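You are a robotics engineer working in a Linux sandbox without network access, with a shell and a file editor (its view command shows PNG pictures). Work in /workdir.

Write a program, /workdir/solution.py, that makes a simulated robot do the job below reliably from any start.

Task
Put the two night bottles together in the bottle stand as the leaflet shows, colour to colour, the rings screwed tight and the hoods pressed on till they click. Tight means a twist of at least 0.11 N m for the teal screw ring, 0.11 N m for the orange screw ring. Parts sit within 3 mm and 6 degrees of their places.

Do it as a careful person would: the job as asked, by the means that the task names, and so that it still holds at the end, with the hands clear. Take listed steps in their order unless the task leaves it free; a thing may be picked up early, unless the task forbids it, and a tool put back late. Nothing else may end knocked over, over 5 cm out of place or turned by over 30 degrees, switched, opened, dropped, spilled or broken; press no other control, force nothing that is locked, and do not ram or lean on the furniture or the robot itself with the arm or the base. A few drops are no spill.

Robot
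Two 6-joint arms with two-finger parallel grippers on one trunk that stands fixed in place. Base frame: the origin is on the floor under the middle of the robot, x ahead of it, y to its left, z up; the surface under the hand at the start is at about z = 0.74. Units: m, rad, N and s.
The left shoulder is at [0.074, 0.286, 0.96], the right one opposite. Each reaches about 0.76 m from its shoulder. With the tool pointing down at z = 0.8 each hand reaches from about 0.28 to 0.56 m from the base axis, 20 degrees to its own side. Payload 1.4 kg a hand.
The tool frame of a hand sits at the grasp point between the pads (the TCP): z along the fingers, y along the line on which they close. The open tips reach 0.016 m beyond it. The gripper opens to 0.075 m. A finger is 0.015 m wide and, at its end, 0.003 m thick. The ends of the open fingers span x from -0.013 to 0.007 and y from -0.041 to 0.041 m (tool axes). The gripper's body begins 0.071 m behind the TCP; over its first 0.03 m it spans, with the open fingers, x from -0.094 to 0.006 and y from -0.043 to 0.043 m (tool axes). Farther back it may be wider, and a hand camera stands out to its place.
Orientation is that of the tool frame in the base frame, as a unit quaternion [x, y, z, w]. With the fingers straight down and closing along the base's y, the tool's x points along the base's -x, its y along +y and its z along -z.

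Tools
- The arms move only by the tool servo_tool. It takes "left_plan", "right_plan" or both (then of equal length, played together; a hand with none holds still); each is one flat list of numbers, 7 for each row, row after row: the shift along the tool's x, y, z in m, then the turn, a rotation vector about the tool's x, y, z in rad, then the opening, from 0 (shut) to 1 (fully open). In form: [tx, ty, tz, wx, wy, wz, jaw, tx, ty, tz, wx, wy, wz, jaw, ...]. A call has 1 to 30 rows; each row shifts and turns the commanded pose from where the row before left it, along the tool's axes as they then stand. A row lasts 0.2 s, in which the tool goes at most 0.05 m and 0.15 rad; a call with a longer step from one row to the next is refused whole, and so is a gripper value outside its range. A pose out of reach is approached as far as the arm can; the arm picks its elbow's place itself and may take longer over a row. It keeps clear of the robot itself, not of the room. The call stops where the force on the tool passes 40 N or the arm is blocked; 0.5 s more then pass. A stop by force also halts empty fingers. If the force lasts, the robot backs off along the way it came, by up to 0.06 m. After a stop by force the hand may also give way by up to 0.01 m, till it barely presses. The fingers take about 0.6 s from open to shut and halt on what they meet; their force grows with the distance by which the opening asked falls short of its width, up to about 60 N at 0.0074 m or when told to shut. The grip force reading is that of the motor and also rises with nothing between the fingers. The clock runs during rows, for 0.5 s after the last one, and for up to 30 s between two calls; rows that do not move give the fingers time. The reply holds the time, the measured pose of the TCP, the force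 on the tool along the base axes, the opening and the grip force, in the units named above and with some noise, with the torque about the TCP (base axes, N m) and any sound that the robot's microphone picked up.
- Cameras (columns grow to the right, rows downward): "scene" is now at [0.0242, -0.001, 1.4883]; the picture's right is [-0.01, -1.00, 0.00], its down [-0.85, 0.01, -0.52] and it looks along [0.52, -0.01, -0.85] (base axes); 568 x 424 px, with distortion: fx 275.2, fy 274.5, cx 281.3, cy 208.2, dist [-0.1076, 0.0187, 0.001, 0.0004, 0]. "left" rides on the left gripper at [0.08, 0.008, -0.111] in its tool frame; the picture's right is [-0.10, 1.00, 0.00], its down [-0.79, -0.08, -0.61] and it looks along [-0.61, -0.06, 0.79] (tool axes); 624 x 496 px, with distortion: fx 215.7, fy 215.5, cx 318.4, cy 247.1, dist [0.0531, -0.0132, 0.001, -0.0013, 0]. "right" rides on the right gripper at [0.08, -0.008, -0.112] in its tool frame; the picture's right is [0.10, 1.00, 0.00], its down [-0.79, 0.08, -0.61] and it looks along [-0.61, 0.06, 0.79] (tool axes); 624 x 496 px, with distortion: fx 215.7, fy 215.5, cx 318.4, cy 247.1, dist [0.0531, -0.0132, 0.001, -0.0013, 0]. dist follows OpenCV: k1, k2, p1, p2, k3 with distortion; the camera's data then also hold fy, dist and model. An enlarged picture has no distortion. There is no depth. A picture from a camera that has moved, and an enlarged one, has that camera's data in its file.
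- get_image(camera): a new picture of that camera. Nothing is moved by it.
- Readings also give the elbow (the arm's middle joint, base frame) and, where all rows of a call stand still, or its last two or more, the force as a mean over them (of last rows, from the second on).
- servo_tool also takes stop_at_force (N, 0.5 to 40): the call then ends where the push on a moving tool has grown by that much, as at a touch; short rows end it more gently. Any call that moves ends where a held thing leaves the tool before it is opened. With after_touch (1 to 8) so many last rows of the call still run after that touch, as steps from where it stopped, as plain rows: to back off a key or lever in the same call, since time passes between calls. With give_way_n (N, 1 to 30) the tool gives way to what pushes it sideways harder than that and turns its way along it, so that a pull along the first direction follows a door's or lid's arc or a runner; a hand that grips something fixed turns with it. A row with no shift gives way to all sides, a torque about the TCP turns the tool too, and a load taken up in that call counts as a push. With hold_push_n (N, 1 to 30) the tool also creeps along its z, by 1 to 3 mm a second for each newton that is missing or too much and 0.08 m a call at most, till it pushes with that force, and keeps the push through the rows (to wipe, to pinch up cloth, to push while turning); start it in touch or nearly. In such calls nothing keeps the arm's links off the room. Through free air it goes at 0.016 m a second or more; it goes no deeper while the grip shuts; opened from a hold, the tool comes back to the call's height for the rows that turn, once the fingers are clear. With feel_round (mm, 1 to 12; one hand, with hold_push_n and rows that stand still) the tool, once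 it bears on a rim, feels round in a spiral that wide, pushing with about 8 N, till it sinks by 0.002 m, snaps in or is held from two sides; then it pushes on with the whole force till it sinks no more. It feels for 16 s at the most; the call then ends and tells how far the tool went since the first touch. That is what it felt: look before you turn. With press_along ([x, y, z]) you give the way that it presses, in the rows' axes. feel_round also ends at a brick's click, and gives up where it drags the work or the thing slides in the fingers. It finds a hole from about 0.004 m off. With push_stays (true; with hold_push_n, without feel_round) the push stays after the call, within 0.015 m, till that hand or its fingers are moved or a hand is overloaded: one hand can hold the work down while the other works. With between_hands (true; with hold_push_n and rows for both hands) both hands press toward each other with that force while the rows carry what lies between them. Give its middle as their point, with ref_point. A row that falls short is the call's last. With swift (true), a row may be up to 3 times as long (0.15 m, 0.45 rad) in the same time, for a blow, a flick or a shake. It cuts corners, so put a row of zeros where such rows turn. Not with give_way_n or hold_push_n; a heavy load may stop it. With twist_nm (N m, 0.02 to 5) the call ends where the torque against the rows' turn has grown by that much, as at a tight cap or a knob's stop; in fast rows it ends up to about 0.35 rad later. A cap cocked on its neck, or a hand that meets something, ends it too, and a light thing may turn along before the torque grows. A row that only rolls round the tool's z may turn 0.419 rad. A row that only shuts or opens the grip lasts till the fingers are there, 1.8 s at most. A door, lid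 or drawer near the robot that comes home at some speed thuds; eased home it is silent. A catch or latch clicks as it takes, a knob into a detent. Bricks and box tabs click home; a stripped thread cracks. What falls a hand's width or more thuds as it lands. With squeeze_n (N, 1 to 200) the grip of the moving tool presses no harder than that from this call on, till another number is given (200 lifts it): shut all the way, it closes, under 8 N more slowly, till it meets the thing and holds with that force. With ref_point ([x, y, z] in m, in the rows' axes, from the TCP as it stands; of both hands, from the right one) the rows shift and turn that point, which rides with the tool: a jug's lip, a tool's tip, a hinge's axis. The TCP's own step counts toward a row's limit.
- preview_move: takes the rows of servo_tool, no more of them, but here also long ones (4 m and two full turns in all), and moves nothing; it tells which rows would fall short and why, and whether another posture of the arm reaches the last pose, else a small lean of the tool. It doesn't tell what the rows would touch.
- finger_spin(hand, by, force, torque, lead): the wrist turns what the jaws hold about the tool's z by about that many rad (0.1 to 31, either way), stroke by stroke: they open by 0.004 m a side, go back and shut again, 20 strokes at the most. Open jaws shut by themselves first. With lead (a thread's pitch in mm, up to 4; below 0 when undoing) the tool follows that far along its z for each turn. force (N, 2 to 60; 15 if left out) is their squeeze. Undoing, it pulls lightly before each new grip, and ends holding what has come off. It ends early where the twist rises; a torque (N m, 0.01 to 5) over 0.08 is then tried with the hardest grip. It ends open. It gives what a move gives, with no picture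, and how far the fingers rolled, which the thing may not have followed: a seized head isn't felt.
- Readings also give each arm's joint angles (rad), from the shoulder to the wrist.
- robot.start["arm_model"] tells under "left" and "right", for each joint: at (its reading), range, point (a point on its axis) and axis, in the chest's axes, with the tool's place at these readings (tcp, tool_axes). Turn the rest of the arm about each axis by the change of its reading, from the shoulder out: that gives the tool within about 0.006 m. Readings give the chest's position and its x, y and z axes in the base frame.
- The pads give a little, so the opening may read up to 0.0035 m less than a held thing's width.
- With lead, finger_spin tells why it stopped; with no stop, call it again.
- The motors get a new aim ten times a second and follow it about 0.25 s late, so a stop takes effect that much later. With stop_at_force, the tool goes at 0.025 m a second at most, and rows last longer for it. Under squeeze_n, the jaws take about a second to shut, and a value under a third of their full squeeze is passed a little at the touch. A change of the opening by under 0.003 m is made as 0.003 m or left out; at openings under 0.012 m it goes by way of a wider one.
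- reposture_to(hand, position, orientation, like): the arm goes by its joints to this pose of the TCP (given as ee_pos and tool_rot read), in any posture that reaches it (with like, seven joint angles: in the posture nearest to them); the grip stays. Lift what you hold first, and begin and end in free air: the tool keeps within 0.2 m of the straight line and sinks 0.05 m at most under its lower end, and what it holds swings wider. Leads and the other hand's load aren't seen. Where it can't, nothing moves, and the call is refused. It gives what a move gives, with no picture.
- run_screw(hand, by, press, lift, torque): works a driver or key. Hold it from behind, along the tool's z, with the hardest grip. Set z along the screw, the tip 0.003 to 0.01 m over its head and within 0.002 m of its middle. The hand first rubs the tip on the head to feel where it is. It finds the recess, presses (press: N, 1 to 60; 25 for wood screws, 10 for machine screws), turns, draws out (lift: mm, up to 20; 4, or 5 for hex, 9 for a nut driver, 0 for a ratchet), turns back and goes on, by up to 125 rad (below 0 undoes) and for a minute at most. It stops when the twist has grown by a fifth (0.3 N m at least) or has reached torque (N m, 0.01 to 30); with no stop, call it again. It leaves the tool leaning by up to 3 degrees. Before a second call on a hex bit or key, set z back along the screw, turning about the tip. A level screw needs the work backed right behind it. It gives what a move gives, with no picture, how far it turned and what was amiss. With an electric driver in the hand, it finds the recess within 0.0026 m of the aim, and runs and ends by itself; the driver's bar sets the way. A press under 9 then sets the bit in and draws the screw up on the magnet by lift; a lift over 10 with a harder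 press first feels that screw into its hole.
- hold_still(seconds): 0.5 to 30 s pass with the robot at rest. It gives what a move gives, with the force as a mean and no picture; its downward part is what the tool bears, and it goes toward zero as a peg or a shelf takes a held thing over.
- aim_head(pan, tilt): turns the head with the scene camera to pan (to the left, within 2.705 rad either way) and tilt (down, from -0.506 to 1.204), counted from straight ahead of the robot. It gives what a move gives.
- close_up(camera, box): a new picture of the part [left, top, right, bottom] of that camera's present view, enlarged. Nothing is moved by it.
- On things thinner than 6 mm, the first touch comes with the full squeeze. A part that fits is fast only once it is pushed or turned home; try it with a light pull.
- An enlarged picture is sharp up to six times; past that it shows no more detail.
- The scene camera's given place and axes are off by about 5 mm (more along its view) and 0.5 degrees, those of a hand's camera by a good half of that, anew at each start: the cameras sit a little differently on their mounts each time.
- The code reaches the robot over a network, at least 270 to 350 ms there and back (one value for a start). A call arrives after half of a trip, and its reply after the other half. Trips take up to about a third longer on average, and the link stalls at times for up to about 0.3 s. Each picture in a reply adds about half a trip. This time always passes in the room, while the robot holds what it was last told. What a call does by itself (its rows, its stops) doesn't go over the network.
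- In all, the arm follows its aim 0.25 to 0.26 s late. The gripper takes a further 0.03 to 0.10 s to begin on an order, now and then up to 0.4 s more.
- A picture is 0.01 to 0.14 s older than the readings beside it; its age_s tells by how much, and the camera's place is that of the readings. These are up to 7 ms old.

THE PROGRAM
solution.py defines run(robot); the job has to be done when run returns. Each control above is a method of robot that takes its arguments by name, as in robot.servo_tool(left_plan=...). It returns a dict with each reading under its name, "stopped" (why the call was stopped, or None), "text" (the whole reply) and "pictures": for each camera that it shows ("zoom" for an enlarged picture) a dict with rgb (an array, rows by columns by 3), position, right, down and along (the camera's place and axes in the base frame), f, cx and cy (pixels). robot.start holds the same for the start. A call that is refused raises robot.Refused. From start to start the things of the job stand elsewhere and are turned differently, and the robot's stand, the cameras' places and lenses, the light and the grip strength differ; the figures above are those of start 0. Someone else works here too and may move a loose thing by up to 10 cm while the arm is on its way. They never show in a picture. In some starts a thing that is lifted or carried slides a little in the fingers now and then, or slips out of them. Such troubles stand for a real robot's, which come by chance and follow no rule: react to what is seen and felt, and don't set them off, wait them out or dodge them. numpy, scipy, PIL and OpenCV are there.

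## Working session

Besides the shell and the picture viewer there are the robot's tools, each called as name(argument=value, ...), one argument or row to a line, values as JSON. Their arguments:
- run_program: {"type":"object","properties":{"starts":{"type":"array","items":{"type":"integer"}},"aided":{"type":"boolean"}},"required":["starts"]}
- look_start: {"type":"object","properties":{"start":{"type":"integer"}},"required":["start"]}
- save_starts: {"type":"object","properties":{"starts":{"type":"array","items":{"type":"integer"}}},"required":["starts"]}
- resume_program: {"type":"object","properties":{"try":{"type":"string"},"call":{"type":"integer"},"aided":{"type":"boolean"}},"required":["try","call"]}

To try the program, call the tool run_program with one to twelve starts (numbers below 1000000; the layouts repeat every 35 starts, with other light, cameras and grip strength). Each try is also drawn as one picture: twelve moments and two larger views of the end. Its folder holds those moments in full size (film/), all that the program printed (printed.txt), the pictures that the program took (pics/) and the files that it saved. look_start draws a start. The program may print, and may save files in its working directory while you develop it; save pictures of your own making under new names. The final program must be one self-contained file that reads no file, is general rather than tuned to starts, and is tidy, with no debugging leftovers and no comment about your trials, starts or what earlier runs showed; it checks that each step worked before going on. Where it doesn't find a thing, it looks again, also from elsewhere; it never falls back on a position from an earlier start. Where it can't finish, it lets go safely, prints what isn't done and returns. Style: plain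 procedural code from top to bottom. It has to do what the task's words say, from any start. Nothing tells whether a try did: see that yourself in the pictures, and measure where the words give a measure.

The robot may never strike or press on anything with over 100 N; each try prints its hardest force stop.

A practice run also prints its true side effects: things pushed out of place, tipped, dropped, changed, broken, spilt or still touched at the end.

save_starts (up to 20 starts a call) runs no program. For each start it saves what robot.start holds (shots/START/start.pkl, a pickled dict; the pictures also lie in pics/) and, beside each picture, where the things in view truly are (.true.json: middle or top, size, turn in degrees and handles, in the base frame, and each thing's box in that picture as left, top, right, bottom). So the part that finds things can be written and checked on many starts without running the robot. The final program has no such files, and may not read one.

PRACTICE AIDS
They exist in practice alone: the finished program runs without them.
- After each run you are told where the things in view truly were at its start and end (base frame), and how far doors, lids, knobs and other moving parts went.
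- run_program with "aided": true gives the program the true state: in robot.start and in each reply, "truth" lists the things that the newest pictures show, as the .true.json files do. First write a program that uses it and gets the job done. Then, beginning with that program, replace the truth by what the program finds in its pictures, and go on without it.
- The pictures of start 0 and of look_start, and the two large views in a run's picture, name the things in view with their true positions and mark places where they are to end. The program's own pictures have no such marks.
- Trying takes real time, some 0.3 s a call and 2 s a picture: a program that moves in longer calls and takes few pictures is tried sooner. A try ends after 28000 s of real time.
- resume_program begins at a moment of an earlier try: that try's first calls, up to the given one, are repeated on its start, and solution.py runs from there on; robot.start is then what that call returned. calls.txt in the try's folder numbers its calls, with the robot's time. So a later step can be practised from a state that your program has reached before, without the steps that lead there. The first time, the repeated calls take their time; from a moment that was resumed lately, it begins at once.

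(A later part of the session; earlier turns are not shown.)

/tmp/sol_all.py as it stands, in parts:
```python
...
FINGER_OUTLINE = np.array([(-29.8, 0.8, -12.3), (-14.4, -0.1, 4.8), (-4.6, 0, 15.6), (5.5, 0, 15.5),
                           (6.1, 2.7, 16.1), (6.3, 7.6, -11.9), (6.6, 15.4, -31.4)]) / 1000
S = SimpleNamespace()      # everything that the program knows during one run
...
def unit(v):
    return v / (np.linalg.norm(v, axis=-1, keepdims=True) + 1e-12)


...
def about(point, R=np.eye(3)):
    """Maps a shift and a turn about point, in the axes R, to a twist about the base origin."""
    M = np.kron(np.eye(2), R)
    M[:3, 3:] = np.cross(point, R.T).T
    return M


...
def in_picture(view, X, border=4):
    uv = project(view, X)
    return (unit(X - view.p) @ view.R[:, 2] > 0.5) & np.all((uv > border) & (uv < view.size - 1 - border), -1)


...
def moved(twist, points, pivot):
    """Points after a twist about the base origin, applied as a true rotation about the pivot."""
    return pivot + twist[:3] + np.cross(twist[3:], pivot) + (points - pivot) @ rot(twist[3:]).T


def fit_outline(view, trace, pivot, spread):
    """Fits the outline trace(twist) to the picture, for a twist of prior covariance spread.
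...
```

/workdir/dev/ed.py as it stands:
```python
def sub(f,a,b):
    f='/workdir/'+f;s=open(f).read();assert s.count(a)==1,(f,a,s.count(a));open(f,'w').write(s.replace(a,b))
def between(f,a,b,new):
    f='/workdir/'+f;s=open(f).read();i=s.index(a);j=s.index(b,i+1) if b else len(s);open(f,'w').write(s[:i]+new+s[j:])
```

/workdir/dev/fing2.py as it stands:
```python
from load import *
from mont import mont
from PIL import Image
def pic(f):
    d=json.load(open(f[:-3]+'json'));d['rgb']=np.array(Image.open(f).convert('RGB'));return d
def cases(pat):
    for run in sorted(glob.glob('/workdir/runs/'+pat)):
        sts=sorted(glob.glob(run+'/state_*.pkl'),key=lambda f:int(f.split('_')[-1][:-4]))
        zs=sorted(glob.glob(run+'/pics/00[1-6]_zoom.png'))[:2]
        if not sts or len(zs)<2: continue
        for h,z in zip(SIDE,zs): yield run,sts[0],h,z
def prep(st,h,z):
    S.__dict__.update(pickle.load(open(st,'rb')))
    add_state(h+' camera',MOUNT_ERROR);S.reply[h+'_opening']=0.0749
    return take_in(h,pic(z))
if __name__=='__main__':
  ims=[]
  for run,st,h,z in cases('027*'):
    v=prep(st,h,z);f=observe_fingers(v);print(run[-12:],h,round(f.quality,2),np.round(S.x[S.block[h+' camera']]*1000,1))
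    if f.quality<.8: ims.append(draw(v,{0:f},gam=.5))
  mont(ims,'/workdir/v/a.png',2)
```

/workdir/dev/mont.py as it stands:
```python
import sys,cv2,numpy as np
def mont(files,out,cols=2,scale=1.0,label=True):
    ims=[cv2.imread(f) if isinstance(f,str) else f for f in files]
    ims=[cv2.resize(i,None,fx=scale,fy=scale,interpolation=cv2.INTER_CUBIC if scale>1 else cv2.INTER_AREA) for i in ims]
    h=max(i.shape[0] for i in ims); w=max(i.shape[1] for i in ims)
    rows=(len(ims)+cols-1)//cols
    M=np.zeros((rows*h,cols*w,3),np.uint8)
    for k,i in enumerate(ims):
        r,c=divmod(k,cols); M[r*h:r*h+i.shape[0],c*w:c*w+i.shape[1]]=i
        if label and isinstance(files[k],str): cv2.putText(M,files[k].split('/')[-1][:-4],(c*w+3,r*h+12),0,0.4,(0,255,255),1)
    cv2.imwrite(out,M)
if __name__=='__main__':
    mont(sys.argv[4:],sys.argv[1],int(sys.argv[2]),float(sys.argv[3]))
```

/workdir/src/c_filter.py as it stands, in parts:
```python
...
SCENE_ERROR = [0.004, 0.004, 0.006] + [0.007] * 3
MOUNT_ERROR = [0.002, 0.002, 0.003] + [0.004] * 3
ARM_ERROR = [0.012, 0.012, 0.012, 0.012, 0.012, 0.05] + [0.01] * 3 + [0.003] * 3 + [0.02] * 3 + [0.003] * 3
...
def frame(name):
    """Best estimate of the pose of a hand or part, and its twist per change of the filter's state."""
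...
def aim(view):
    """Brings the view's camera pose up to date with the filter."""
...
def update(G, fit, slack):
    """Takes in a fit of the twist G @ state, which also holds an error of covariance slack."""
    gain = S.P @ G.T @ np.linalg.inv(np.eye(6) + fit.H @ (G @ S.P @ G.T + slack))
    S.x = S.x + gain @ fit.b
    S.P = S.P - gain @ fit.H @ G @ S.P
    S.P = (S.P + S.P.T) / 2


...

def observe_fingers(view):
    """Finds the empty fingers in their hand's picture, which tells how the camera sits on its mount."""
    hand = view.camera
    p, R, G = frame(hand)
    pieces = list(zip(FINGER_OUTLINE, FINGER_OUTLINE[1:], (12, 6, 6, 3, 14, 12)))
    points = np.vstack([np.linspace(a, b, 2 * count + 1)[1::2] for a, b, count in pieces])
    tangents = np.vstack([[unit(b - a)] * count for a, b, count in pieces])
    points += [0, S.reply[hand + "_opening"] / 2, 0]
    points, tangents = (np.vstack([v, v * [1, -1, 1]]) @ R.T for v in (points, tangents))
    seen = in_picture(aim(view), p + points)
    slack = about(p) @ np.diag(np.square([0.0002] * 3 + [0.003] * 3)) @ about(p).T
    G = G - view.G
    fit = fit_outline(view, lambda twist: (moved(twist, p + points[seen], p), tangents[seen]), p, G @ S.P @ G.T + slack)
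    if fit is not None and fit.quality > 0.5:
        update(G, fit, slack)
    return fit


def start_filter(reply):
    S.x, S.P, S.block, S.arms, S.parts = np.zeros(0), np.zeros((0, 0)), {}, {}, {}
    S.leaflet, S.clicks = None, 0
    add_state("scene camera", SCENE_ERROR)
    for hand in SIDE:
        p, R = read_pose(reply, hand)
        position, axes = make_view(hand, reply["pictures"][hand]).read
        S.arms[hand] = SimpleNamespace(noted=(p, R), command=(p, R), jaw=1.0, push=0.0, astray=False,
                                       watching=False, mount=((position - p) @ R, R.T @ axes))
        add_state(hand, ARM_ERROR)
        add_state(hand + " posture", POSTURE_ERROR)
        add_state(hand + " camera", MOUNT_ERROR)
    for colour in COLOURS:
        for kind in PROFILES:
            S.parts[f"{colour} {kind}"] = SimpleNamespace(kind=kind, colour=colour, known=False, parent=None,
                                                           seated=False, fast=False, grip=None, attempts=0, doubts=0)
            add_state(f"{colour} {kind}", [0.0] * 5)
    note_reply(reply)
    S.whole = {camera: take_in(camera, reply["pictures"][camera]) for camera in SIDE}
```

View /workdir/v/a.png

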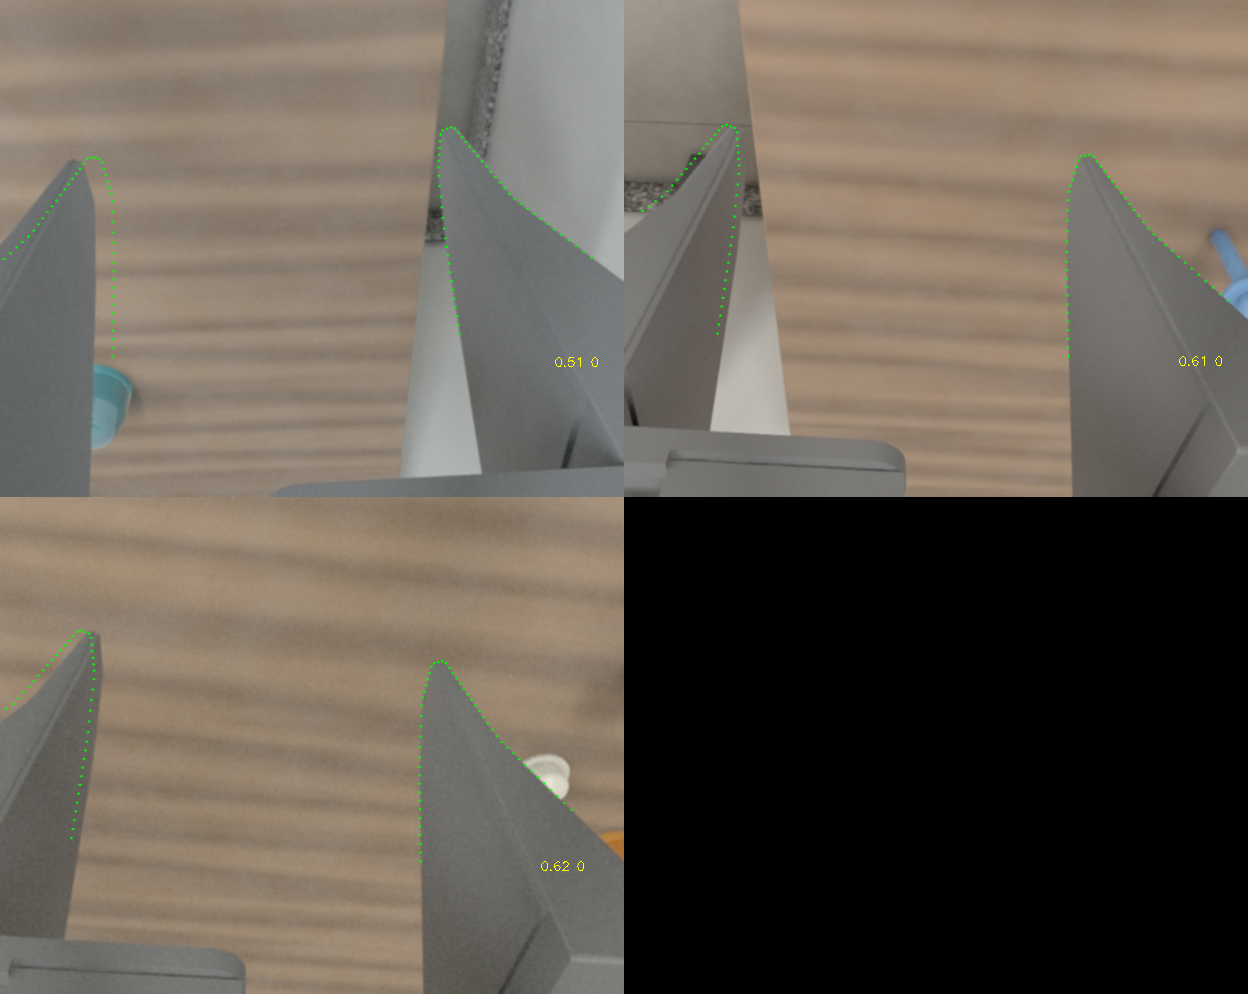

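```bash
cd /workdir/dev; python3 - <<'EOF'
from ed import *
between('src/c_filter.py','def observe_fingers(view):','def start_filter',
'''def observe_fingers(view):
    """Finds the empty fingers in their hand's picture, which tells how the camera sits on its mount."""
    hand = view.camera
    p, R, G = frame(hand)
    pieces = list(zip(FINGER_OUTLINE, FINGER_OUTLINE[1:], (12, 6, 6, 3, 14, 12)))
    points = np.vstack([np.linspace(a, b, 2 * count + 1)[1::2] for a, b, count in pieces])
    tangents = np.vstack([[unit(b - a)] * count for a, b, count in pieces])
    points += [0, S.reply[hand + "_opening"] / 2, 0]
    points, tangents = (np.vstack([v, v * [1, -1, 1]]) @ R.T for v in (points, tangents))
    seen = in_picture(aim(view), p + points)
    slack = about(p) @ np.diag(np.square([0.0002] * 3 + [0.003] * 3)) @ about(p).T
    G, fits = G - view.G, []
    for depth in np.arange(-0.012, 0.013, 0.003):
        shift = depth * unit(p - view.p)
        fit = fit_outline(view, lambda twist: (moved(twist, p + shift + points[seen], p), tangents[seen]), p,
                          G @ S.P @ G.T + slack)
        fit.b += fit.H[:, :3] @ shift
        fits.append(fit)
    best = max(fits, key=lambda fit: fit.quality)
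    if best.quality > 0.8:
        update(G, best, slack)
    return best.quality > 0.8


''')
sub('src/c_filter.py','MOUNT_ERROR = [0.002, 0.002, 0.003]','MOUNT_ERROR = [0.002, 0.002, 0.004]')
EOF
cat > fing3.py <<'EOF'
from fing2 import *
import load
Q=[]
fo=load.fit_outline
def f2(*a):
    r=fo(*a);Q.append(round(r.quality,2));return r
load.fit_outline=f2
for run,st,h,z in cases(sys.argv[1]):
    v=prep(st,h,z);Q.clear();f=observe_fingers(v);print(run[-12:],h,f,[float(q) for q in Q],np.round(S.x[S.block[h+' camera']]*1000,1))
EOF
python3 fing3.py '02[4-7]*'
```

```text
s/024_start1 left True [0.49, 0.98, 0.98, 0.98, 0.58, 0.59, 0.62, 0.55, 0.39] [-1.7 -1.6  6.   3.2 -0.1 -0.8]
s/024_start1 right True [0.37, 0.51, 0.51, 0.97, 0.97, 0.97, 0.57, 0.59, 0.58] [ 3.  -0.8 -0.9  0.1  1.1 -1.6]
s/024_start3 left True [0.34, 0.35, 0.34, 0.42, 0.92, 0.92, 0.92, 0.92, 0.92] [-0.8  0.7 -7.1  1.4  0.8 -0.3]
s/024_start3 right True [0.46, 0.5, 0.5, 0.46, 0.61, 1.0, 1.0, 1.0, 0.61] [ 2.   0.7 -5.7 -2.5  1.   0.9]
s/024_start4 left True [0.49, 0.57, 0.99, 0.99, 0.99, 0.99, 0.56, 0.56, 0.49] [ 2.   1.1  0.7 -1.3  0.1 -3.2]
s/024_start4 right True [0.5, 0.52, 0.58, 0.57, 0.94, 0.94, 0.94, 0.58, 0.57] [-0.3  0.6 -4.2 -0.  -0.6 -2.7]
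/027_start11 left True [0.47, 0.43, 0.97, 0.97, 0.97, 0.97, 0.59, 0.59, 0.54] [-2.9 -2.1  3.   1.1  0.2  0.2]
/027_start11 right True [0.48, 0.58, 0.59, 0.99, 0.99, 0.99, 0.58, 0.57, 0.5] [ 1.9 -0.8 -0.9 -0.   1.5 -0.8]
/027_start12 left True [0.48, 0.56, 0.56, 1.0, 1.0, 1.0, 1.0, 0.55, 0.54] [ 0.3  0.4 -2.7 -2.   1.4 -0.9]
/027_start12 right True [0.55, 0.56, 0.97, 0.97, 0.97, 0.58, 0.49, 0.49, 0.45] [ 1.1  0.4  3.3 -0.5  0.5 -0.9]
/027_start16 left True [0.44, 0.89, 0.88, 0.88, 0.5, 0.5, 0.5, 0.49, 0.45] [ 3.7  0.4  6.8  0.3  1.9 -0.4]
/027_start16 right True [0.54, 0.6, 1.0, 1.0, 1.0, 1.0, 0.58, 0.61, 0.51] [-1.5 -1.1  1.6  1.1 -0.6 -0.8]
/027_start17 left True [0.38, 0.59, 0.61, 0.95, 0.95, 0.95, 0.95, 0.63, 0.52] [ 2.6 -0.5 -2.2 -2.1  1.8 -1.4]
/027_start17 right True [0.38, 0.48, 0.5, 0.62, 0.6, 0.92, 0.92, 0.92, 0.59] [-2.1  2.8 -4.  -2.1 -1.6  1.1]
/027_start22 left True [0.43, 0.52, 0.54, 1.0, 1.0, 1.0, 1.0, 1.0, 0.56] [-1.8 -1.3 -2.8  0.2  0.1  3.6]
/027_start22 right True [0.49, 0.57, 1.0, 1.0, 1.0, 1.0, 0.56, 0.56, 0.52] [-0.7 -1.8  1.3  1.3  1.4 -0.5]
/027_start26 left True [0.48, 0.5, 0.56, 1.0, 1.0, 1.0, 0.56, 0.58, 0.48] [ 0.8  1.9 -0.4 -1.1  0.4  1.2]
/027_start26 right True [0.56, 0.9, 0.9, 0.9, 0.57, 0.6, 0.6, 0.51, 0.44] [ 3.4 -0.2  3.8  0.5  2.7  0.9]
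s/027_start3 left True [0.34, 0.35, 0.35, 0.43, 0.92, 0.92, 0.92, 0.92, 0.92] [-0.8  0.7 -7.1  1.4  0.8 -0.4]
s/027_start3 right True [0.44, 0.4, 0.55, 0.46, 0.61, 1.0, 1.0, 1.0, 0.6] [ 2.   0.7 -5.7 -2.6  1.   0.8]
s/027_start5 left True [0.43, 0.43, 0.47, 1.0, 1.0, 1.0, 1.0, 1.0, 0.57] [ 2.  -0.8 -4.6  2.2  1.8 -3. ]
s/027_start5 right True [0.42, 0.45, 0.52, 0.58, 0.97, 0.97, 0.97, 0.6, 0.6] [-2.9 -2.3 -2.7  2.  -1.8  2.2]
s/027_start9 left True [0.47, 0.48, 0.56, 1.0, 1.0, 1.0, 1.0, 0.57, 0.49] [ 0.9 -0.4 -3.1  0.2  0.6 -4.2]
s/027_start9 right True [0.46, 0.58, 0.6, 0.99, 0.99, 0.99, 0.99, 0.61, 0.63] [ 2.1  0.7 -1.8  0.1  0.8  1.6]
```

```bash
cd /workdir/runs; grep -n "PRINT" 027_start*/log.txt | cut -c1-170; echo; awk -F'[# ]' '$2>=628 && $2<=700' 027_start7/log.txt | cut -c1-230
```

```text
027_start11/log.txt:130:#183 PRINT the jaws did not close on the orange tube as they should
027_start11/log.txt:142:#193 PRINT the orange tube can't be reached
027_start11/log.txt:149:#200 PRINT the orange tube can't be reached
027_start11/log.txt:156:#207 PRINT the orange tube can't be reached
027_start11/log.txt:163:#214 PRINT the orange tube can't be reached
027_start11/log.txt:170:#221 PRINT the orange tube can't be reached
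027_start11/log.txt:177:#228 PRINT the orange tube can't be reached
027_start11/log.txt:184:#235 PRINT the orange tube can't be reached
027_start11/log.txt:191:#242 PRINT the orange tube can't be reached
027_start11/log.txt:198:#249 PRINT the orange tube can't be reached
027_start11/log.txt:199:#251 PRINT Not done: orange tube, teal teat, orange teat, teal ring, orange ring, teal hood, orange hood
027_start12/log.txt:224:#322 PRINT the left hand does not get to its place
027_start12/log.txt:490:#701 PRINT Both bottles are put together.
027_start16/log.txt:98:#137 PRINT the jaws did not close on the teal tube as they should
027_start16/log.txt:120:#164 PRINT the jaws did not close on the orange tube as they should
027_start16/log.txt:176:#250 PRINT the jaws did not close on the orange tube as they should
027_start16/log.txt:197:#277 PRINT the jaws did not close on the orange tube as they should
027_start16/log.txt:220:#310 PRINT the jaws did not close on the orange tube as they should
027_start16/log.txt:241:#339 PRINT the jaws did not close on the orange tube as they should
027_start16/log.txt:264:#376 PRINT the jaws did not close on the orange tube as they should
027_start16/log.txt:285:#404 PRINT the jaws did not close on the orange tube as they should
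027_start16/log.txt:306:#433 PRINT the jaws did not close on the orange tube as they should
027_start16/log.txt:327:#462 PRINT the jaws did not close on the orange tube as they should
027_start16/log.txt:369:#523 PRINT Not done: orange tube, teal teat, orange teat, teal ring, orange ring, teal hood, orange hood
027_start17/log.txt:324:#457 PRINT the right hand stopped in row 3 (right hand): the held thing left the tool; the commanded pose is now the measured one
027_start17/log.txt:523:#732 PRINT Both bottles are put together.
027_start19/log.txt:461:#681 PRINT Both bottles are put together.
027_start22/log.txt:28:#12 PRINT no longer in the same place: teal bottle
027_start22/log.txt:173:#256 PRINT the orange tube meets something on its way down
027_start22/log.txt:545:#790 PRINT Both bottles are put together.
027_start26/log.txt:503:#734 PRINT Both bottles are put together.
027_start3/log.txt:100:#141 PRINT the jaws did not close on the teal tube as they should
027_start3/log.txt:326:#470 PRINT the right hand stopped in row 4 (right hand): the held thing left the tool; the commanded pose is now the measured one
027_start3/log.txt:348:#499 PRINT the right hand stopped in row 3 (right hand): the held thing left the tool; the commanded pose is now the measured one
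027_start3/log.txt:537:#763 PRINT Both bottles are put together.
027_start34/log.txt:454:#646 PRINT Both bottles are put together.
027_start5/log.txt:224:#316 PRINT the left hand stopped in row 6 (left hand): the held thing left the tool; the commanded pose is now the measured one
027_start5/log.txt:324:#452 PRINT the teal ring can't be reached
027_start5/log.txt:333:#462 PRINT the teal ring can't be reached
027_start5/log.txt:340:#469 PRINT the teal ring can't be reached
027_start5/log.txt:347:#476 PRINT the teal ring can't be reached
027_start5/log.txt:354:#483 PRINT the teal ring can't be reached
027_start5/log.txt:361:#490 PRINT the teal ring can't be reached
027_start5/log.txt:368:#497 PRINT the teal ring can't be reached
027_start5/log.txt:375:#504 PRINT the teal ring can't be reached
027_start5/log.txt:382:#511 PRINT the teal ring can't be reached
027_start5/log.txt:383:#513 PRINT Not done: teal ring, teal hood, orange hood
027_start7/log.txt:125:#169 PRINT the orange tube is not where it should be
027_start7/log.txt:203:#282 PRINT no longer in the same place: orange teat
027_start7/log.txt:216:#291 PRINT no longer in the same place: orange teat
027_start7/log.txt:462:#650 PRINT the left hand stopped in row 7 (left hand): the force on the tool passed its limit at 40 N (the readings are from after the stop); the c
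027_start7/log.txt:478:#661 PRINT no longer in the same place: orange hood
027_start7/log.txt:496:#673 PRINT the left hand stopped in row 5 (left hand): the force on the tool passed its limit at 40 N (the readings are from after the stop); the c
027_start7/log.txt:514:#686 PRINT the left hand stopped in row 2 (left hand): the force on the tool passed its limit at 40 N (the readings are from after the stop); the c
027_start7/log.txt:620:#755 PRINT Both bottles are put together.
027_start9/log.txt:192:#278 PRINT the teal teat is not where it should be
027_start9/log.txt:258:#371 PRINT the teal teat sits askew
027_start9/log.txt:531:#748 PRINT Both bottles are put together.

#630   appr 0 True miss [-0.3, -0.5, -0.7] rot 0.3 F [-0.6, -0.2, 2.2] T [0.01, 0.03, -0.03] o 0.056/19.7
#632  look True teal hood tsoc:0.90/4 tbot:0.50/3 trin:0.73/3 thoo:0.79/2 | tsoc:0.93/1 tbot:0.71/5 trin:0.89/0 thoo:0.63/3 x [5.3, -0.0, 30.2] [0.1, -2.1] true [434, 198, 877] t0 est-true [-1.0, 7.0, -0.9]
#633   jaws 0 F [2.7, -1.1, 3.4] T [0.02, 0.15, -0.01] o 0.0556/40.6
#634   bear 5 [432.5, 204.4, 878.0] F [1.7, -0.3, 5.3] T [-0.02, 0.09, -0.01] o 0.0556/41.1
#635   bear 5 [432.3, 204.9, 877.5] F [2.5, -1.3, 9.5] T [0.07, 0.14, -0.01] o 0.0556/41.0
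#636   bear 5 [431.8, 204.7, 876.6] F [-3.1, 0.2, 10.1] T [0.04, 0.07, -0.04] o 0.0556/40.8
#637   bear 5 [431.8, 205.2, 876.2] F [-2.1, 0.2, 12.8] T [0.0, 0.08, -0.05] o 0.0556/40.4
#638   bear 5 [431.3, 205.0, 875.9] F [0.6, -0.2, 17.0] T [0.0, 0.13, -0.01] o 0.0556/40.5
#639   TEXT heard: snap
#639   bear 5 [431.0, 205.8, 874.2] F [-0.6, -0.9, 18.3] T [0.06, 0.12, 0.02] o 0.0556/40.5
#639   pressed [431.0, 205.8, 874.2] F [-0.6, -0.9, 18.3] T [0.06, 0.12, 0.02] o 0.0556/40.5 1
#639   unload from [431.0, 205.8, 874.2] F [-0.6, -0.9, 18.3] T [0.06, 0.12, 0.02] o 0.0556/40.5
#640   bear -17 [432.5, 204.7, 876.1] F [-3.4, 0.6, 6.3] T [0.0, 0.03, 0.0] o 0.0556/41.0
#641   bear -5 [432.7, 204.8, 876.8] F [4.3, -1.6, 7.0] T [0.07, 0.11, -0.01] o 0.0556/41.0
#642   bear -6 [433.1, 204.8, 877.5] F [1.6, -1.0, 1.7] T [0.01, 0.09, -0.03] o 0.0556/40.5
#642   unloaded [433.1, 204.8, 877.5] F [1.6, -1.0, 1.7] T [0.01, 0.09, -0.03] o 0.0556/40.5
#643   jaws 69.0 F [-1.3, 0.4, 0.6] T [-0.01, 0.05, -0.02] o 0.0686/0.2
#644   rise F [0.8, -0.4, -2.2] T [-0.08, -0.07, -0.02] o 0.0686/0.0
#646  look True teal hood tsoc:0.89/2 tbot:0.48/0 trin:0.56/0 thoo:0.70/2 | tsoc:0.89/2 tbot:0.68/4 thoo:0.46/1 x [0.4, -0.2, 93.0] [-1.2, 0.4] true [434, 198, 874] t0 est-true [-1.3, 6.9, -1.1]
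#646 CHECKPOINT next orange hood t 1315.5 cpu 80
#646 pick orange hood left hood lean 10 az 300 cost 0.6 open 75.0
#647  travel right [250.0, -500.0, 1000.0] miss [-4.6, -0.9, -3.5] F [-3.0, 2.3, -2.2] T [-0.06, 0.0, -0.05] o 0.0749/0.1
#648  travel left [392.1, -101.2, 874.9] miss [0.0, -1.1, -0.1] F [-4.1, 4.9, -0.9] T [0.01, -0.04, 0.03] o 0.0745/0.1
#649  check left ohoo:0.81/8 missing []
#650   TEXT stops so far: 1, the hardest at 40 N stopped in row 7 (left hand): the force on the tool passed its limit at 40 N (the readings are from after the stop); the commanded pose is now the measured one
#650 PRINT the left hand stopped in row 7 (left hand): the force on the tool passed its limit at 40 N (the readings are from after the stop); the commanded pose is now the measured one
#651   TEXT stops so far: 1, the hardest at 40 N
#652   TEXT stops so far: 1, the hardest at 40 N
#652 CHECKPOINT next orange hood t 1334.7 cpu 81
#653   TEXT stops so far: 1, the hardest at 40 N
#654   TEXT stops so far: 1, the hardest at 40 N
#655   TEXT stops so far: 1, the hardest at 40 N
#655  travel left [250.0, 500.0, 1000.0] miss [0.5, 2.2, 1.5] F [3.1, 2.7, 1.8] T [-0.04, 0.03, 0.02] o 0.0745/0.0
#659  check scene otea:0.44/1 orin:0.56/0 thoo:0.79/5 obot:0.88/0 tbot:0.82/3 osoc:0.65/2 tsoc:0.53/2 tsle:0.77/0 osle:0.85/0 missing []
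#659  check scene otea:0.74/0 orin:0.58/0 thoo:0.83/3 obot:0.88/0 ohoo:0.83/4 tbot:0.87/1 osoc:0.61/1 tsoc:0.63/1 tsle:0.82/1 osle:0.92/1 missing []
#659  check scene ohoo:0.83/0 missing []
#659  search scene missing []
#659 pick orange hood left hood lean 10 az 310 cost 0.6 open 75.0
#660   TEXT stops so far: 1, the hardest at 40 N
#660  travel left [391.4, -101.9, 874.9] miss [-0.5, 0.1, -0.2] F [-3.7, 4.4, -0.5] T [-0.06, 0.0, -0.05] o 0.0745/0.1
#661  check left ohoo:0.17/11! missing ['orange hood']
#661 PRINT no longer in the same place: orange hood
#662   TEXT stops so far: 1, the hardest at 40 N
#663   TEXT stops so far: 1, the hardest at 40 N
#663 CHECKPOINT next orange hood t 1357.3 cpu 82
#664   TEXT stops so far: 1, the hardest at 40 N
#665   TEXT stops so far: 1, the hardest at 40 N
#665  travel left [250.0, 500.0, 1000.0] miss [0.3, 1.2, 0.7] F [2.9, 2.3, 1.8] T [-0.04, 0.04, 0.07] o 0.0745/0.0
#669  check scene otea:0.79/0 orin:0.61/0 thoo:0.86/2 obot:0.86/0 tbot:0.84/0 osoc:0.59/1 tsoc:0.65/1 tsle:0.71/1 osle:0.81/1 missing ['orange hood']
#669  check scene otea:0.79/0 orin:0.58/0 thoo:0.85/1 trin:0.63/0 obot:0.88/0 tbot:0.85/0 osoc:0.61/1 tsoc:0.69/0 tsle:0.81/1 osle:0.85/1 missing ['orange hood']
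#669  check scene  missing ['orange hood']
#669   found orange hood [391.7, -102.5, 767.0] tilt 0 true [390, -109, 767] t0 est-true [1.7, 6.5, -0.0]
#669  search scene missing []
#669 pick orange hood left hood lean 10 az 310 cost 0.6 open 75.0
#670   TEXT stops so far: 1, the hardest at 40 N
#671   TEXT stops so far: 1, the hardest at 40 N
#671  travel left [391.0, -101.7, 874.9] miss [0.4, 0.9, -2.0] F [-4.6, 6.3, -1.0] T [-0.08, -0.06, -0.07] o 0.0745/0.0
#672  check left ohoo:0.82/8 missing []
#673   TEXT stops so far: 2, the hardest at 40 N stopped in row 5 (left hand): the force on the tool passed its limit at 40 N (the readings are from after the stop); the commanded pose is now the measured one
#673 PRINT the left hand stopped in row 5 (left hand): the force on the tool passed its limit at 40 N (the readings are from after the stop); the commanded pose is now the measured one
#674   TEXT stops so far: 2, the hardest at 40 N
#675   TEXT stops so far: 2, the hardest at 40 N
#675 CHECKPOINT next orange hood t 1381.7 cpu 84
#676   TEXT stops so far: 2, the hardest at 40 N
#677   TEXT stops so far: 2, the hardest at 40 N
#678   TEXT stops so far: 2, the hardest at 40 N
#678  travel left [250.0, 500.0, 1000.0] miss [1.4, 0.6, -1.0] F [-2.5, -3.1, -2.2] T [0.02, 0.02, 0.04] o 0.0745/0.1
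#682  check scene otea:0.79/0 orin:0.61/0 thoo:0.85/2 trin:0.61/0 obot:0.86/0 tbot:0.88/0 osoc:0.63/2 tsoc:0.65/1 tsle:0.75/1 osle:0.82/1 missing []
#682  check scene otea:0.82/0 orin:0.58/0 thoo:0.82/1 trin:0.59/0 obot:0.88/0 ohoo:0.83/4 tbot:0.82/0 osoc:0.63/1 tsoc:0.67/0 tsle:0.80/1 osle:0.82/1 missing []
#682  check scene ohoo:0.84/0 missing []
#682  search scene missing []
#682 pick orange hood left hood lean 10 az 310 cost 0.6 open 75.0
#683   TEXT stops so far: 2, the hardest at 40 N
#684   TEXT stops so far: 2, the hardest at 40 N
#684  travel left [391.2, -102.1, 874.9] miss [-1.8, 2.3, 2.3] F [-3.8, 4.8, -0.5] T [-0.12, -0.06, -0.03] o 0.0745/0.2
#685  check left ohoo:0.79/13 missing []
#686   TEXT stops so far: 3, the hardest at 40 N stopped in row 2 (left hand): the force on the tool passed its limit at 40 N (the readings are from after the stop); the commanded pose is now the measured one
#686 PRINT the left hand stopped in row 2 (left hand): the force on the tool passed its limit at 40 N (the readings are from after the stop); the commanded pose is now the measured one
#687   TEXT stops so far: 3, the hardest at 40 N
#688   TEXT stops so far: 3, the hardest at 40 N
#688 CHECKPOINT next orange hood t 1406.5 cpu 86
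#689   TEXT stops so far: 3, the hardest at 40 N
#690   TEXT stops so far: 3, the hardest at 40 N
#691   TEXT stops so far: 3, the hardest at 40 N
#691  travel left [250.0, 500.0, 1000.0] miss [3.1, 1.6, -1.5] F [0.1, -0.8, 1.9] T [-0.01, 0.07, 0.07] o 0.0745/0.1
#695  check scene otea:0.76/0 orin:0.59/0 thoo:0.84/1 trin:0.62/0 obot:0.86/0 tbot:0.88/0 osoc:0.62/2 tsoc:0.64/0 tsle:0.82/1 osle:0.82/0 missing []
#695  check scene otea:0.52/0 orin:0.59/0 thoo:0.75/1 trin:0.63/0 obot:0.87/0 ohoo:0.82/7 tbot:0.82/0 osoc:0.64/1 tsoc:0.69/0 tsle:0.82/1 osle:0.86/1 missing []
#695  check scene ohoo:0.83/0 missing []
#695  search scene missing []
#695 pick orange hood left hood lean 10 az 310 cost 0.6 open 75.0
#696   TEXT stops so far: 3, the hardest at 40 N
#697   TEXT stops so far: 3, the hardest at 40 N
#697  travel left [391.3, -102.3, 874.9] miss [8.8, -6.3, 52.5] F [4.0, -5.4, -0.8] T [0.03, 0.01, -0.02] o 0.0745/0.0
#698  check left ohoo:0.79/8 missing []
#699   TEXT stops so far: 3, the hardest at 40 N
#699   appr 0 True miss [3.6, -2.9, 2.7] rot 1.3 F [4.7, -6.1, -0.5] T [0.01, 0.05, -0.05] o 0.0745/0.1
#700  look True orange hood ohoo:0.76/0 x  [-3.6, -2.6] true [390, -109, 767] t0 est-true [1.4, 2.0, 0.7]
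```

```bash
cd /workdir/runs; awk '/^#64[7-9] |^#65[0-1] |^#67[1-4] |^#68[4-7] |^#69[6-9] /{p=1} /^$/{if(p)print; p=0} p' 027_start7/texts.txt | grep -v '^right_\|^chest\|^head\|elbow' | cut -c1-260; ls 027_start7/o6[4-9]*; ls 027_start7/film
```

```text
#647 servo_tool {'right_plan': (23, [0.2059, -0.4692, -0.0453, 0.2366, 0.7318, 0.7438], 1.0)}
time_s: 1324.7
left_ee_pos: [0.4366, 0.1918, 0.9321]
left_tool_rot: [0.072, 0.989, -0.016, 0.131]
left_ft_force: [0.1, 0.2, -0.6]
left_mean force: [0.71, -0.4, -1.2]
left_ft_torque: [-0.07, 0.0, -0.02]
left_opening: 0.0686
left_gripper_force: 0.1
left_joint angles: [0.274, 0.391, 0.0, 1.534, 0.953, 1.59, 0.126]
right joints allow a turn about the tool's z of: [2.967, -1.222]

#648 servo_tool {'left_plan': (18, [-0.1037, -0.3027, 0.082, 0.2197, -0.0097, 0.8441], 1.0)}
time_s: 1329.1
left_ee_pos: [0.3797, -0.1207, 0.8852]
left_tool_rot: [0.478, 0.866, -0.063, 0.129]
left_ft_force: [-4.6, 6.3, -0.7]
left_mean force: [-4.14, 4.87, -0.88]
left_ft_torque: [0.01, -0.04, 0.03]
left_opening: 0.0745
left_gripper_force: 0.1
left_joint angles: [0.925, 1.093, 0.0, 0.532, 1.229, 1.559, -0.084]
left joints allow a turn about the tool's z of: [1.92, -2.094]

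#649 get_image {'camera': 'left'}
taken

#650 servo_tool {'left_plan': (7, [-0.0047, -0.0025, 0.0164, 0.0092, -0.0025, 0.0039], 1.0)}
time_s: 1331.9
left_ee_pos: [0.3801, -0.125, 0.8569]
left_tool_rot: [0.48, 0.868, -0.057, 0.113]
left_ft_force: [-1.1, 0.8, -2.3]
left_mean force: [-11.73, 15.07, -4.6]
left_ft_torque: [0.06, 0.01, 0.01]
left_opening: 0.0745
left_gripper_force: 0.0
left_joint angles: [0.929, 1.199, 0.0, 0.433, 1.255, 1.559, -0.082]
left joints allow a turn about the tool's z of: [1.92, -2.094]
stops so far: 1, the hardest at 40 N
stopped in row 7 (left hand): the force on the tool passed its limit at 40 N (the readings are from after the stop); the commanded pose is now the measured one

#651 servo_tool {'left_plan': (3, [0.0, 0.0, 0.0, 0.0, 0.0, 0.0], 1.0)}
time_s: 1333.3
left_ee_pos: [0.3805, -0.1257, 0.8574]
left_tool_rot: [0.48, 0.868, -0.059, 0.115]
left_ft_force: [0.8, 0.0, -1.0]
left_mean force: [0.39, -0.48, -1.94]
left_ft_torque: [-0.01, 0.04, -0.02]
left_opening: 0.0745
left_gripper_force: 0.2
left_joint angles: [0.929, 1.199, 0.0, 0.435, 1.251, 1.559, -0.082]
left joints allow a turn about the tool's z of: [1.92, -2.094]
stops so far: 1, the hardest at 40 N

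#671 servo_tool {'left_plan': (1, [0.0, 0.0, 0.0, 0.0, 0.0, 0.0], 1.0)}
time_s: 1376.2
left_ee_pos: [0.3786, -0.1241, 0.8878]
left_tool_rot: [0.407, 0.902, -0.069, 0.129]
left_ft_force: [-4.5, 6.1, -0.4]
left_mean force: [-4.59, 6.34, -1.03]
left_ft_torque: [-0.08, -0.06, -0.07]
left_opening: 0.0745
left_gripper_force: 0.0
left_joint angles: [0.922, 1.11, 0.0, 0.489, 1.25, 1.574, 0.073]
left joints allow a turn about the tool's z of: [2.094, -1.92]
stops so far: 1, the hardest at 40 N

#672 get_image {'camera': 'left'}
taken

#673 servo_tool {'left_plan': (7, [-0.004, -0.0019, 0.0163, -0.0054, -0.0033, -0.0043], 1.0)}
time_s: 1378.9
left_ee_pos: [0.3729, -0.1211, 0.8395]
left_tool_rot: [0.412, 0.905, -0.05, 0.092]
left_ft_force: [-0.7, 1.0, -0.9]
left_ft_torque: [0.04, 0.0, 0.0]
left_opening: 0.0745
left_gripper_force: 0.2
left_joint angles: [0.927, 1.213, 0.0, 0.475, 1.244, 1.573, 0.073]
left joints allow a turn about the tool's z of: [2.094, -1.92]
stops so far: 2, the hardest at 40 N
stopped in row 5 (left hand): the force on the tool passed its limit at 40 N (the readings are from after the stop); the commanded pose is now the measured one

#674 servo_tool {'left_plan': (3, [0.0, 0.0, 0.0, 0.0, 0.0, 0.0], 1.0)}
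time_s: 1380.3
left_ee_pos: [0.3724, -0.1192, 0.837]
left_tool_rot: [0.411, 0.906, -0.048, 0.088]
left_ft_force: [5.1, -5.8, -0.8]
left_mean force: [4.52, -5.73, -0.57]
left_ft_torque: [0.03, 0.03, 0.0]
left_opening: 0.0745
left_gripper_force: 0.1
left_joint angles: [0.925, 1.213, 0.0, 0.485, 1.244, 1.573, 0.073]
left joints allow a turn about the tool's z of: [2.094, -1.92]
stops so far: 2, the hardest at 40 N

#684 servo_tool {'left_plan': (1, [0.0, 0.0, 0.0, 0.0, 0.0, 0.0], 1.0)}
time_s: 1401.9
left_ee_pos: [0.3818, -0.1267, 0.8842]
left_tool_rot: [0.408, 0.901, -0.069, 0.131]
left_ft_force: [-8.0, 10.7, -3.7]
left_mean force: [-3.76, 4.83, -0.54]
left_ft_torque: [-0.12, -0.06, -0.03]
left_opening: 0.0745
left_gripper_force: 0.2
left_joint angles: [0.92, 1.145, 0.0, 0.435, 1.265, 1.574, 0.068]
left joints allow a turn about the tool's z of: [2.094, -1.92]
stops so far: 2, the hardest at 40 N

#685 get_image {'camera': 'left'}
taken

#686 servo_tool {'left_plan': (7, [-0.0043, -0.0023, 0.015, -0.0056, -0.0042, -0.0063], 1.0)}
time_s: 1403.6
left_ee_pos: [0.3802, -0.1254, 0.8692]
left_tool_rot: [0.409, 0.902, -0.063, 0.12]
left_ft_force: [-10.6, 11.7, -6.2]
left_ft_torque: [-0.05, 0.0, -0.01]
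left_opening: 0.0745
left_gripper_force: 0.1
left_joint angles: [0.922, 1.175, 0.0, 0.435, 1.262, 1.574, 0.068]
left joints allow a turn about the tool's z of: [2.094, -1.92]
stops so far: 3, the hardest at 40 N
stopped in row 2 (left hand): the force on the tool passed its limit at 40 N (the readings are from after the stop); the commanded pose is now the measured one

#687 servo_tool {'left_plan': (3, [0.0, 0.0, 0.0, 0.0, 0.0, 0.0], 1.0)}
time_s: 1405.0
left_ee_pos: [0.3801, -0.1253, 0.8691]
left_tool_rot: [0.41, 0.902, -0.062, 0.119]
left_ft_force: [-6.4, 9.2, -5.6]
left_mean force: [-6.15, 7.96, -5.23]
left_ft_torque: [-0.02, -0.02, 0.02]
left_opening: 0.0745
left_gripper_force: 0.1
left_joint angles: [0.922, 1.173, 0.0, 0.436, 1.262, 1.574, 0.068]
left joints allow a turn about the tool's z of: [2.094, -1.92]
stops so far: 3, the hardest at 40 N

#696 servo_tool {'left_plan': (30, [-0.4002, -0.5966, 0.1543, 0.2374, -0.2555, 0.8388], 1.0)}
time_s: 1425.7
left_ee_pos: [0.3893, -0.1387, 0.8882]
left_tool_rot: [0.405, 0.898, -0.081, 0.155]
left_ft_force: [-9.3, 11.4, -4.7]
left_mean force: [-2.17, 2.64, -0.36]
left_ft_torque: [-0.35, -0.26, -0.06]
left_opening: 0.0745
left_gripper_force: 0.0
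left_joint angles: [0.922, 1.185, 0.0, 0.346, 1.26, 1.574, 0.073]
left joints allow a turn about the tool's z of: [2.094, -1.92]
stops so far: 3, the hardest at 40 N

#697 servo_tool {'left_plan': (1, [0.0, 0.0, 0.0, 0.0, 0.0, 0.0], 1.0)}
time_s: 1428.5
left_ee_pos: [0.3731, -0.1203, 0.8326]
left_tool_rot: [0.41, 0.907, -0.047, 0.088]
left_ft_force: [4.9, -6.0, -0.3]
left_mean force: [3.99, -5.41, -0.78]
left_ft_torque: [0.03, 0.01, -0.02]
left_opening: 0.0745
left_gripper_force: 0.0
left_joint angles: [0.925, 1.232, 0.0, 0.464, 1.246, 1.571, 0.073]
left joints allow a turn about the tool's z of: [2.094, -1.92]
stops so far: 3, the hardest at 40 N

#698 get_image {'camera': 'left'}
taken

#699 servo_tool {'left_plan': (12, [-0.0153, -0.0018, 0.0079, -0.0027, -0.076, -0.0049], 1.0)}
time_s: 1432.2
left_ee_pos: [0.3825, -0.1337, 0.8288]
left_tool_rot: [0.409, 0.902, -0.064, 0.12]
left_ft_force: [4.3, -5.8, 0.2]
left_mean force: [4.73, -6.06, -0.5]
left_ft_torque: [0.01, 0.05, -0.05]
left_opening: 0.0745
left_gripper_force: 0.1
left_joint angles: [0.927, 1.203, 0.0, 0.541, 1.124, 1.574, 0.075]
left joints allow a turn about the tool's z of: [2.094, -1.92]
stops so far: 3, the hardest at 40 N

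027_start7/o645.jpg
027_start7/o646.jpg
027_start7/o649.jpg
027_start7/o659.jpg
027_start7/o661.jpg
027_start7/o669.jpg
027_start7/o672.jpg
027_start7/o682.jpg
027_start7/o685.jpg
027_start7/o695.jpg
027_start7/o698.jpg
00_0s.png
01_45s.png
02_96s.png
03_174s.png
04_275s.png
05_426s.png
06_584s.png
07_724s.png
08_892s.png
09_1162s.png
10_1365s.png
11_1547s.png
```

```bash
cd /workdir/runs; awk -F'[# ]' '($2>=128 && $2<=182) || ($2>=274 && $2<=305)' 027_start7/log.txt | cut -c1-250
```

```text
#128   rise F [-7.9, 3.7, -1.6] T [-0.01, -0.05, 0.02] o 0.0212/14.1
#128 seat teal tube cost 0.7
#129  travel left [432.2, 202.0, 954.6] miss [2.4, 0.5, 5.2] F [3.7, -1.5, 1.0] T [0.03, 0.09, -0.07] o 0.0212/14.0
#130  check left tbot:0.83/1 obot:0.79/5 tsoc:0.66/2 osoc:0.75/1 tsle:0.69/0 osle:0.55/2 otea:0.84/0 ttea:0.82/0 otub:0.87/0 ohoo:0.61/1 orin:0.61/0 missing []
#131  travel right [493.1, -123.9, 940.0] miss [-1.5, -0.1, 1.8] F [-4.5, -0.8, -1.1] T [-0.04, 0.02, -0.08] o 0.0745/0.1
#132  check right ohoo:0.71/3 orin:0.71/0 ttea:0.82/0 obot:0.79/1 osoc:0.81/0 tsle:0.70/0 otub:0.83/1 tbot:0.80/0 tsoc:0.93/1 osle:0.77/0 otea:0.81/0 trin:0.67/0 thoo:0.64/7 missing []
#132  watch True
#134  look True teal tube tsoc:0.94/3 tbot:0.57/1 ttub:0.94/4 | tbot:0.50/0 ttub:0.61/5 x [47.9, 0.0, 71.6] [-0.1, 0.2] true [432, 197, 898] t1 est-true [1.8, 4.6, -1.5]
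#134   appr 70.5 True miss [1.2, 0.8, -0.5] rot 1.7 F [3.0, -1.1, 0.5] T [0.02, 0.1, -0.02] o 0.0212/13.9
#139   appr 20.0 True miss [1.6, -0.7, 0.2] rot 0.4 F [-1.9, 0.6, 1.2] T [-0.05, 0.07, -0.02] o 0.0212/14.2
#141  look True teal tube tsoc:0.94/1 tbot:0.57/1 ttub:0.93/3 | tsoc:0.70/3 tbot:0.53/17 ttub:0.60/1 x [47.6, -0.0, 73.0] [-0.2, 0.3] true [436, 199, 845] t0 est-true [1.5, 4.5, -0.4]
#145   appr 9.0 True miss [0.0, -0.1, 0.7] rot 0.2 F [-3.9, 1.1, -0.2] T [0.07, 0.03, 0.03] o 0.0212/14.0
#148   appr 0 True miss [-0.3, 0.3, -0.3] rot 0.2 F [-0.6, -0.4, 2.8] T [0.02, 0.11, 0.04] o 0.0212/14.3
#150  look True teal tube tsoc:0.95/1 tbot:0.56/7 ttub:0.92/2 | tsoc:0.62/5 tbot:0.58/20 ttub:0.59/1 x [47.7, -0.1, 73.1] [-0.2, 0.7] true [437, 198, 826] t1 est-true [1.1, 5.0, -0.5]
#150   unload from [432.5, 203.7, 873.1] F [-0.6, -0.4, 2.8] T [0.02, 0.11, 0.04] o 0.0212/14.3
#150   unloaded [432.5, 203.7, 873.1] F [-0.6, -0.4, 2.8] T [0.02, 0.11, 0.04] o 0.0212/14.3
#151   jaws 35.4 F [-3.2, 0.6, 0.7] T [0.03, 0.0, 0.06] o 0.0353/0.1
#152   rise F [-0.2, -0.6, -2.5] T [0.02, -0.09, 0.04] o 0.0353/0.1
#154  look True teal tube tsoc:0.95/0 tbot:0.57/0 ttub:0.79/0 | tsoc:0.92/5 tbot:0.66/6 ttub:0.70/0 x [0.8, 0.4, 32.8] [0.2, -0.4] true [436, 198, 825] t0 est-true [0.8, 5.4, -0.1]
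#154 CHECKPOINT next orange tube t 293.8 cpu 23
#154 pick orange tube right tube lean 43 az 130 cost 17.2 open 44.4
#155  travel left [250.0, 500.0, 1000.0] miss [-0.3, -0.1, -0.1] F [-2.7, -2.3, -2.1] T [0.06, 0.01, 0.04] o 0.0353/0.1
#156  travel right [579.9, 136.6, 899.2] miss [0.1, -2.7, 3.2] F [0.5, 0.3, 2.1] T [0.02, 0.12, 0.0] o 0.0437/0.0
#157  check right tsle:0.52/0 obot:0.64/2 otub:0.81/0 osle:0.70/3 osoc:0.89/0 otea:0.74/0 thoo:0.56/0 missing []
#164   appr 0 True miss [0.1, 0.2, 2.1] rot 0.5 F [-3.8, -3.5, 1.9] T [-0.08, 0.09, -0.07] o 0.0437/0.0
#165  look True orange tube otub:0.88/0 x  [-4.1, -0.6] true [636, 170, 759] t67 est-true [-2.0, 8.5, -0.5]
#168   appr 22.0 True miss [-3.6, -4.4, -6.6] rot 2.0 F [1.5, -0.0, 3.6] T [-0.05, 0.14, 0.03] o 0.0443/2.6
#169  look False orange tube otub:0.21/14! x  [-4.1, -0.6] true [649, 177, 759] t67 est-true [-15.0, 1.5, -0.5]
#169 PRINT the orange tube is not where it should be
#171 CHECKPOINT next orange tube t 332.6 cpu 25
#173  travel right [250.0, -500.0, 1000.0] miss [-0.6, -3.1, 2.5] F [-2.3, 2.7, -1.9] T [0.01, 0.05, 0.04] o 0.0437/0.1
#177  check scene obot:0.88/4 ttub:0.68/0 tbot:0.85/2 osoc:0.67/0 ttea:0.83/0 tsoc:0.68/0 trin:0.63/0 tsle:0.17/0! osle:0.09/0! orin:0.82/0 otea:0.83/0 thoo:0.60/0 missing ['orange tube']
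#177  check scene obot:0.87/2 ttub:0.67/0 ohoo:0.82/2 tbot:0.81/1 osoc:0.65/0 ttea:0.88/0 tsoc:0.70/0 orin:0.76/0 otea:0.83/0 missing ['orange tube']
#177  check scene ohoo:0.78/1 ttea:0.88/0 orin:0.76/0 missing ['orange tube']
#177   found teal sleeve [609.4, 166.1, 777.0] tilt 0 
#177   found orange sleeve [612.3, 229.9, 777.0] tilt 0 
#177   found orange tube [649.3, 183.8, 758.9] tilt 66 true [649, 176, 759] t67 est-true [0.3, 7.8, -0.1]
#177  search scene missing []
#178  check scene ttub:0.89/0 tsle:0.32/3! osle:0.50/8 otea:0.78/0 otub:0.80/1 missing []
#178 pick orange tube right tube lean 50 az 110 cost 16.4 open 44.4
#180  travel right [580.4, 156.9, 887.6] miss [0.8, 0.4, 3.2] F [-6.2, -5.6, 1.0] T [-0.08, 0.05, -0.04] o 0.0437/0.1
#181  check right tsle:0.73/12 obot:0.42/6 otub:0.77/7 osle:0.78/12 osoc:0.87/10 tsoc:0.86/1 otea:0.74/0 thoo:0.69/2 missing []
#275  look True teal teat tsoc:0.95/1 tbot:0.57/3 ttub:0.78/0 ttea:0.83/0 | tbot:0.70/2 ttub:0.63/0 ttea:0.60/0 x [5.6, 0.0, 21.1] [-0.0, -0.4] true [436, 198, 875] t0 est-true [1.0, 5.8, -0.5]
#275   unload from [435.2, 204.1, 877.2] F [-0.2, 0.0, 1.9] T [-0.02, 0.07, -0.03] o 0.0313/9.2
#275   unloaded [435.2, 204.1, 877.2] F [-0.2, 0.0, 1.9] T [-0.02, 0.07, -0.03] o 0.0313/9.2
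#276   jaws 44.6 F [0.8, -0.6, 1.5] T [0.03, 0.07, 0.03] o 0.0443/0.0
#277   rise F [0.5, 0.1, -2.4] T [-0.03, -0.03, 0.0] o 0.0443/0.0
#279  look True teal teat tsoc:0.96/0 tbot:0.56/1 ttub:0.93/0 ttea:0.78/0 | tbot:0.67/1 ttub:0.53/0 ttea:0.58/0 x [0.7, 0.2, 101.3] [0.2, 0.1] true [436, 198, 873] t0 est-true [0.8, 5.8, -0.1]
#279 CHECKPOINT next orange teat t 546.9 cpu 42
#279 pick orange teat left teat lean 10 az 350 cost 0.6 open 53.6
#280  travel right [250.0, -500.0, 1000.0] miss [-3.8, -0.2, 2.1] F [2.6, -2.8, 1.6] T [0.0, -0.02, 0.04] o 0.0751/0.1
#281  travel left [586.1, 327.1, 866.0] miss [-3.0, -2.4, 1.0] F [-6.2, -0.5, -0.8] T [0.03, -0.02, 0.09] o 0.0533/0.2
#282  check left otea:0.13/6! osle:0.34/10! tsle:0.31/8! orin:0.19/9! missing ['orange teat']
#282 PRINT no longer in the same place: orange teat
#284 CHECKPOINT next orange teat t 562.9 cpu 42
#285  travel left [250.0, 500.0, 1000.0] miss [-2.6, 1.5, 1.1] F [2.4, 2.2, 1.3] T [-0.08, 0.04, 0.02] o 0.0533/0.1
#289  check scene ttea:0.78/1 otub:0.67/2 obot:0.86/1 ttub:0.81/2 tbot:0.81/1 osoc:0.69/0 tsoc:0.68/0 trin:0.63/0 tsle:0.15/0! orin:0.82/0 osle:0.10/0! thoo:0.59/0 missing ['orange teat']
#289  check scene ttea:0.73/0 otub:0.67/1 obot:0.88/0 ttub:0.66/1 ohoo:0.80/1 tbot:0.80/0 osoc:0.73/0 tsoc:0.70/0 orin:0.72/0 missing ['orange teat']
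#289  check scene ohoo:0.78/1 orin:0.78/0 missing ['orange teat']
#289   found orange teat [587.3, 327.2, 759.0] tilt 0 true [589, 321, 759] t0 est-true [-1.7, 6.2, 0.0]
#289   found teal sleeve [606.7, 153.4, 777.0] tilt 0 
#289   found orange sleeve [617.9, 218.8, 777.0] tilt 0 
#289  search scene missing []
#289 pick orange teat left teat lean 10 az 0 cost 0.6 open 53.6
#290  travel left [586.4, 327.4, 856.9] miss [-3.9, -0.3, 1.6] F [-6.0, -0.4, -0.6] T [-0.02, -0.06, -0.04] o 0.0533/0.1
#291  check left otea:0.15/3! osle:0.31/8! tsle:0.41/8! orin:0.26/10! missing ['orange teat']
#291 PRINT no longer in the same place: orange teat
#293 CHECKPOINT next orange teat t 579.1 cpu 44
#294  travel left [250.0, 500.0, 1000.0] miss [-2.8, 0.3, -1.4] F [2.4, 2.0, 1.2] T [-0.04, 0.02, 0.0] o 0.0533/0.0
#298  check scene ttea:0.77/0 otub:0.67/0 obot:0.87/1 ttub:0.81/1 tbot:0.84/0 osoc:0.72/0 tsoc:0.69/0 trin:0.64/0 tsle:0.81/1 orin:0.82/0 osle:0.80/0 thoo:0.60/0 missing ['orange teat']
#298  check scene ttea:0.76/0 otub:0.69/0 obot:0.85/1 ttub:0.66/1 ohoo:0.84/0 tbot:0.76/0 osoc:0.69/0 tsoc:0.70/0 tsle:0.78/1 orin:0.77/0 osle:0.80/1 missing ['orange teat']
#298  check scene ohoo:0.83/0 orin:0.78/0 missing ['orange teat']
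#298   found orange teat [587.7, 327.5, 759.0] tilt 0 true [589, 321, 759] t0 est-true [-1.3, 6.5, -0.0]
#298  search scene missing []
#298 pick orange teat left teat lean 10 az 0 cost 0.6 open 53.6
#299  travel left [586.7, 327.5, 856.9] miss [-1.9, -1.1, 1.0] F [-6.9, -0.3, -0.3] T [-0.01, -0.05, -0.03] o 0.0533/0.1
#300  check left otea:0.17/0! osle:0.36/4! tsle:0.37/5! orin:0.43/11! missing []
#305   appr 0 True miss [1.5, 0.1, 5.3] rot 0.3 F [10.1, 0.4, -0.5] T [-0.03, 0.08, -0.07] o 0.0533/0.1
```

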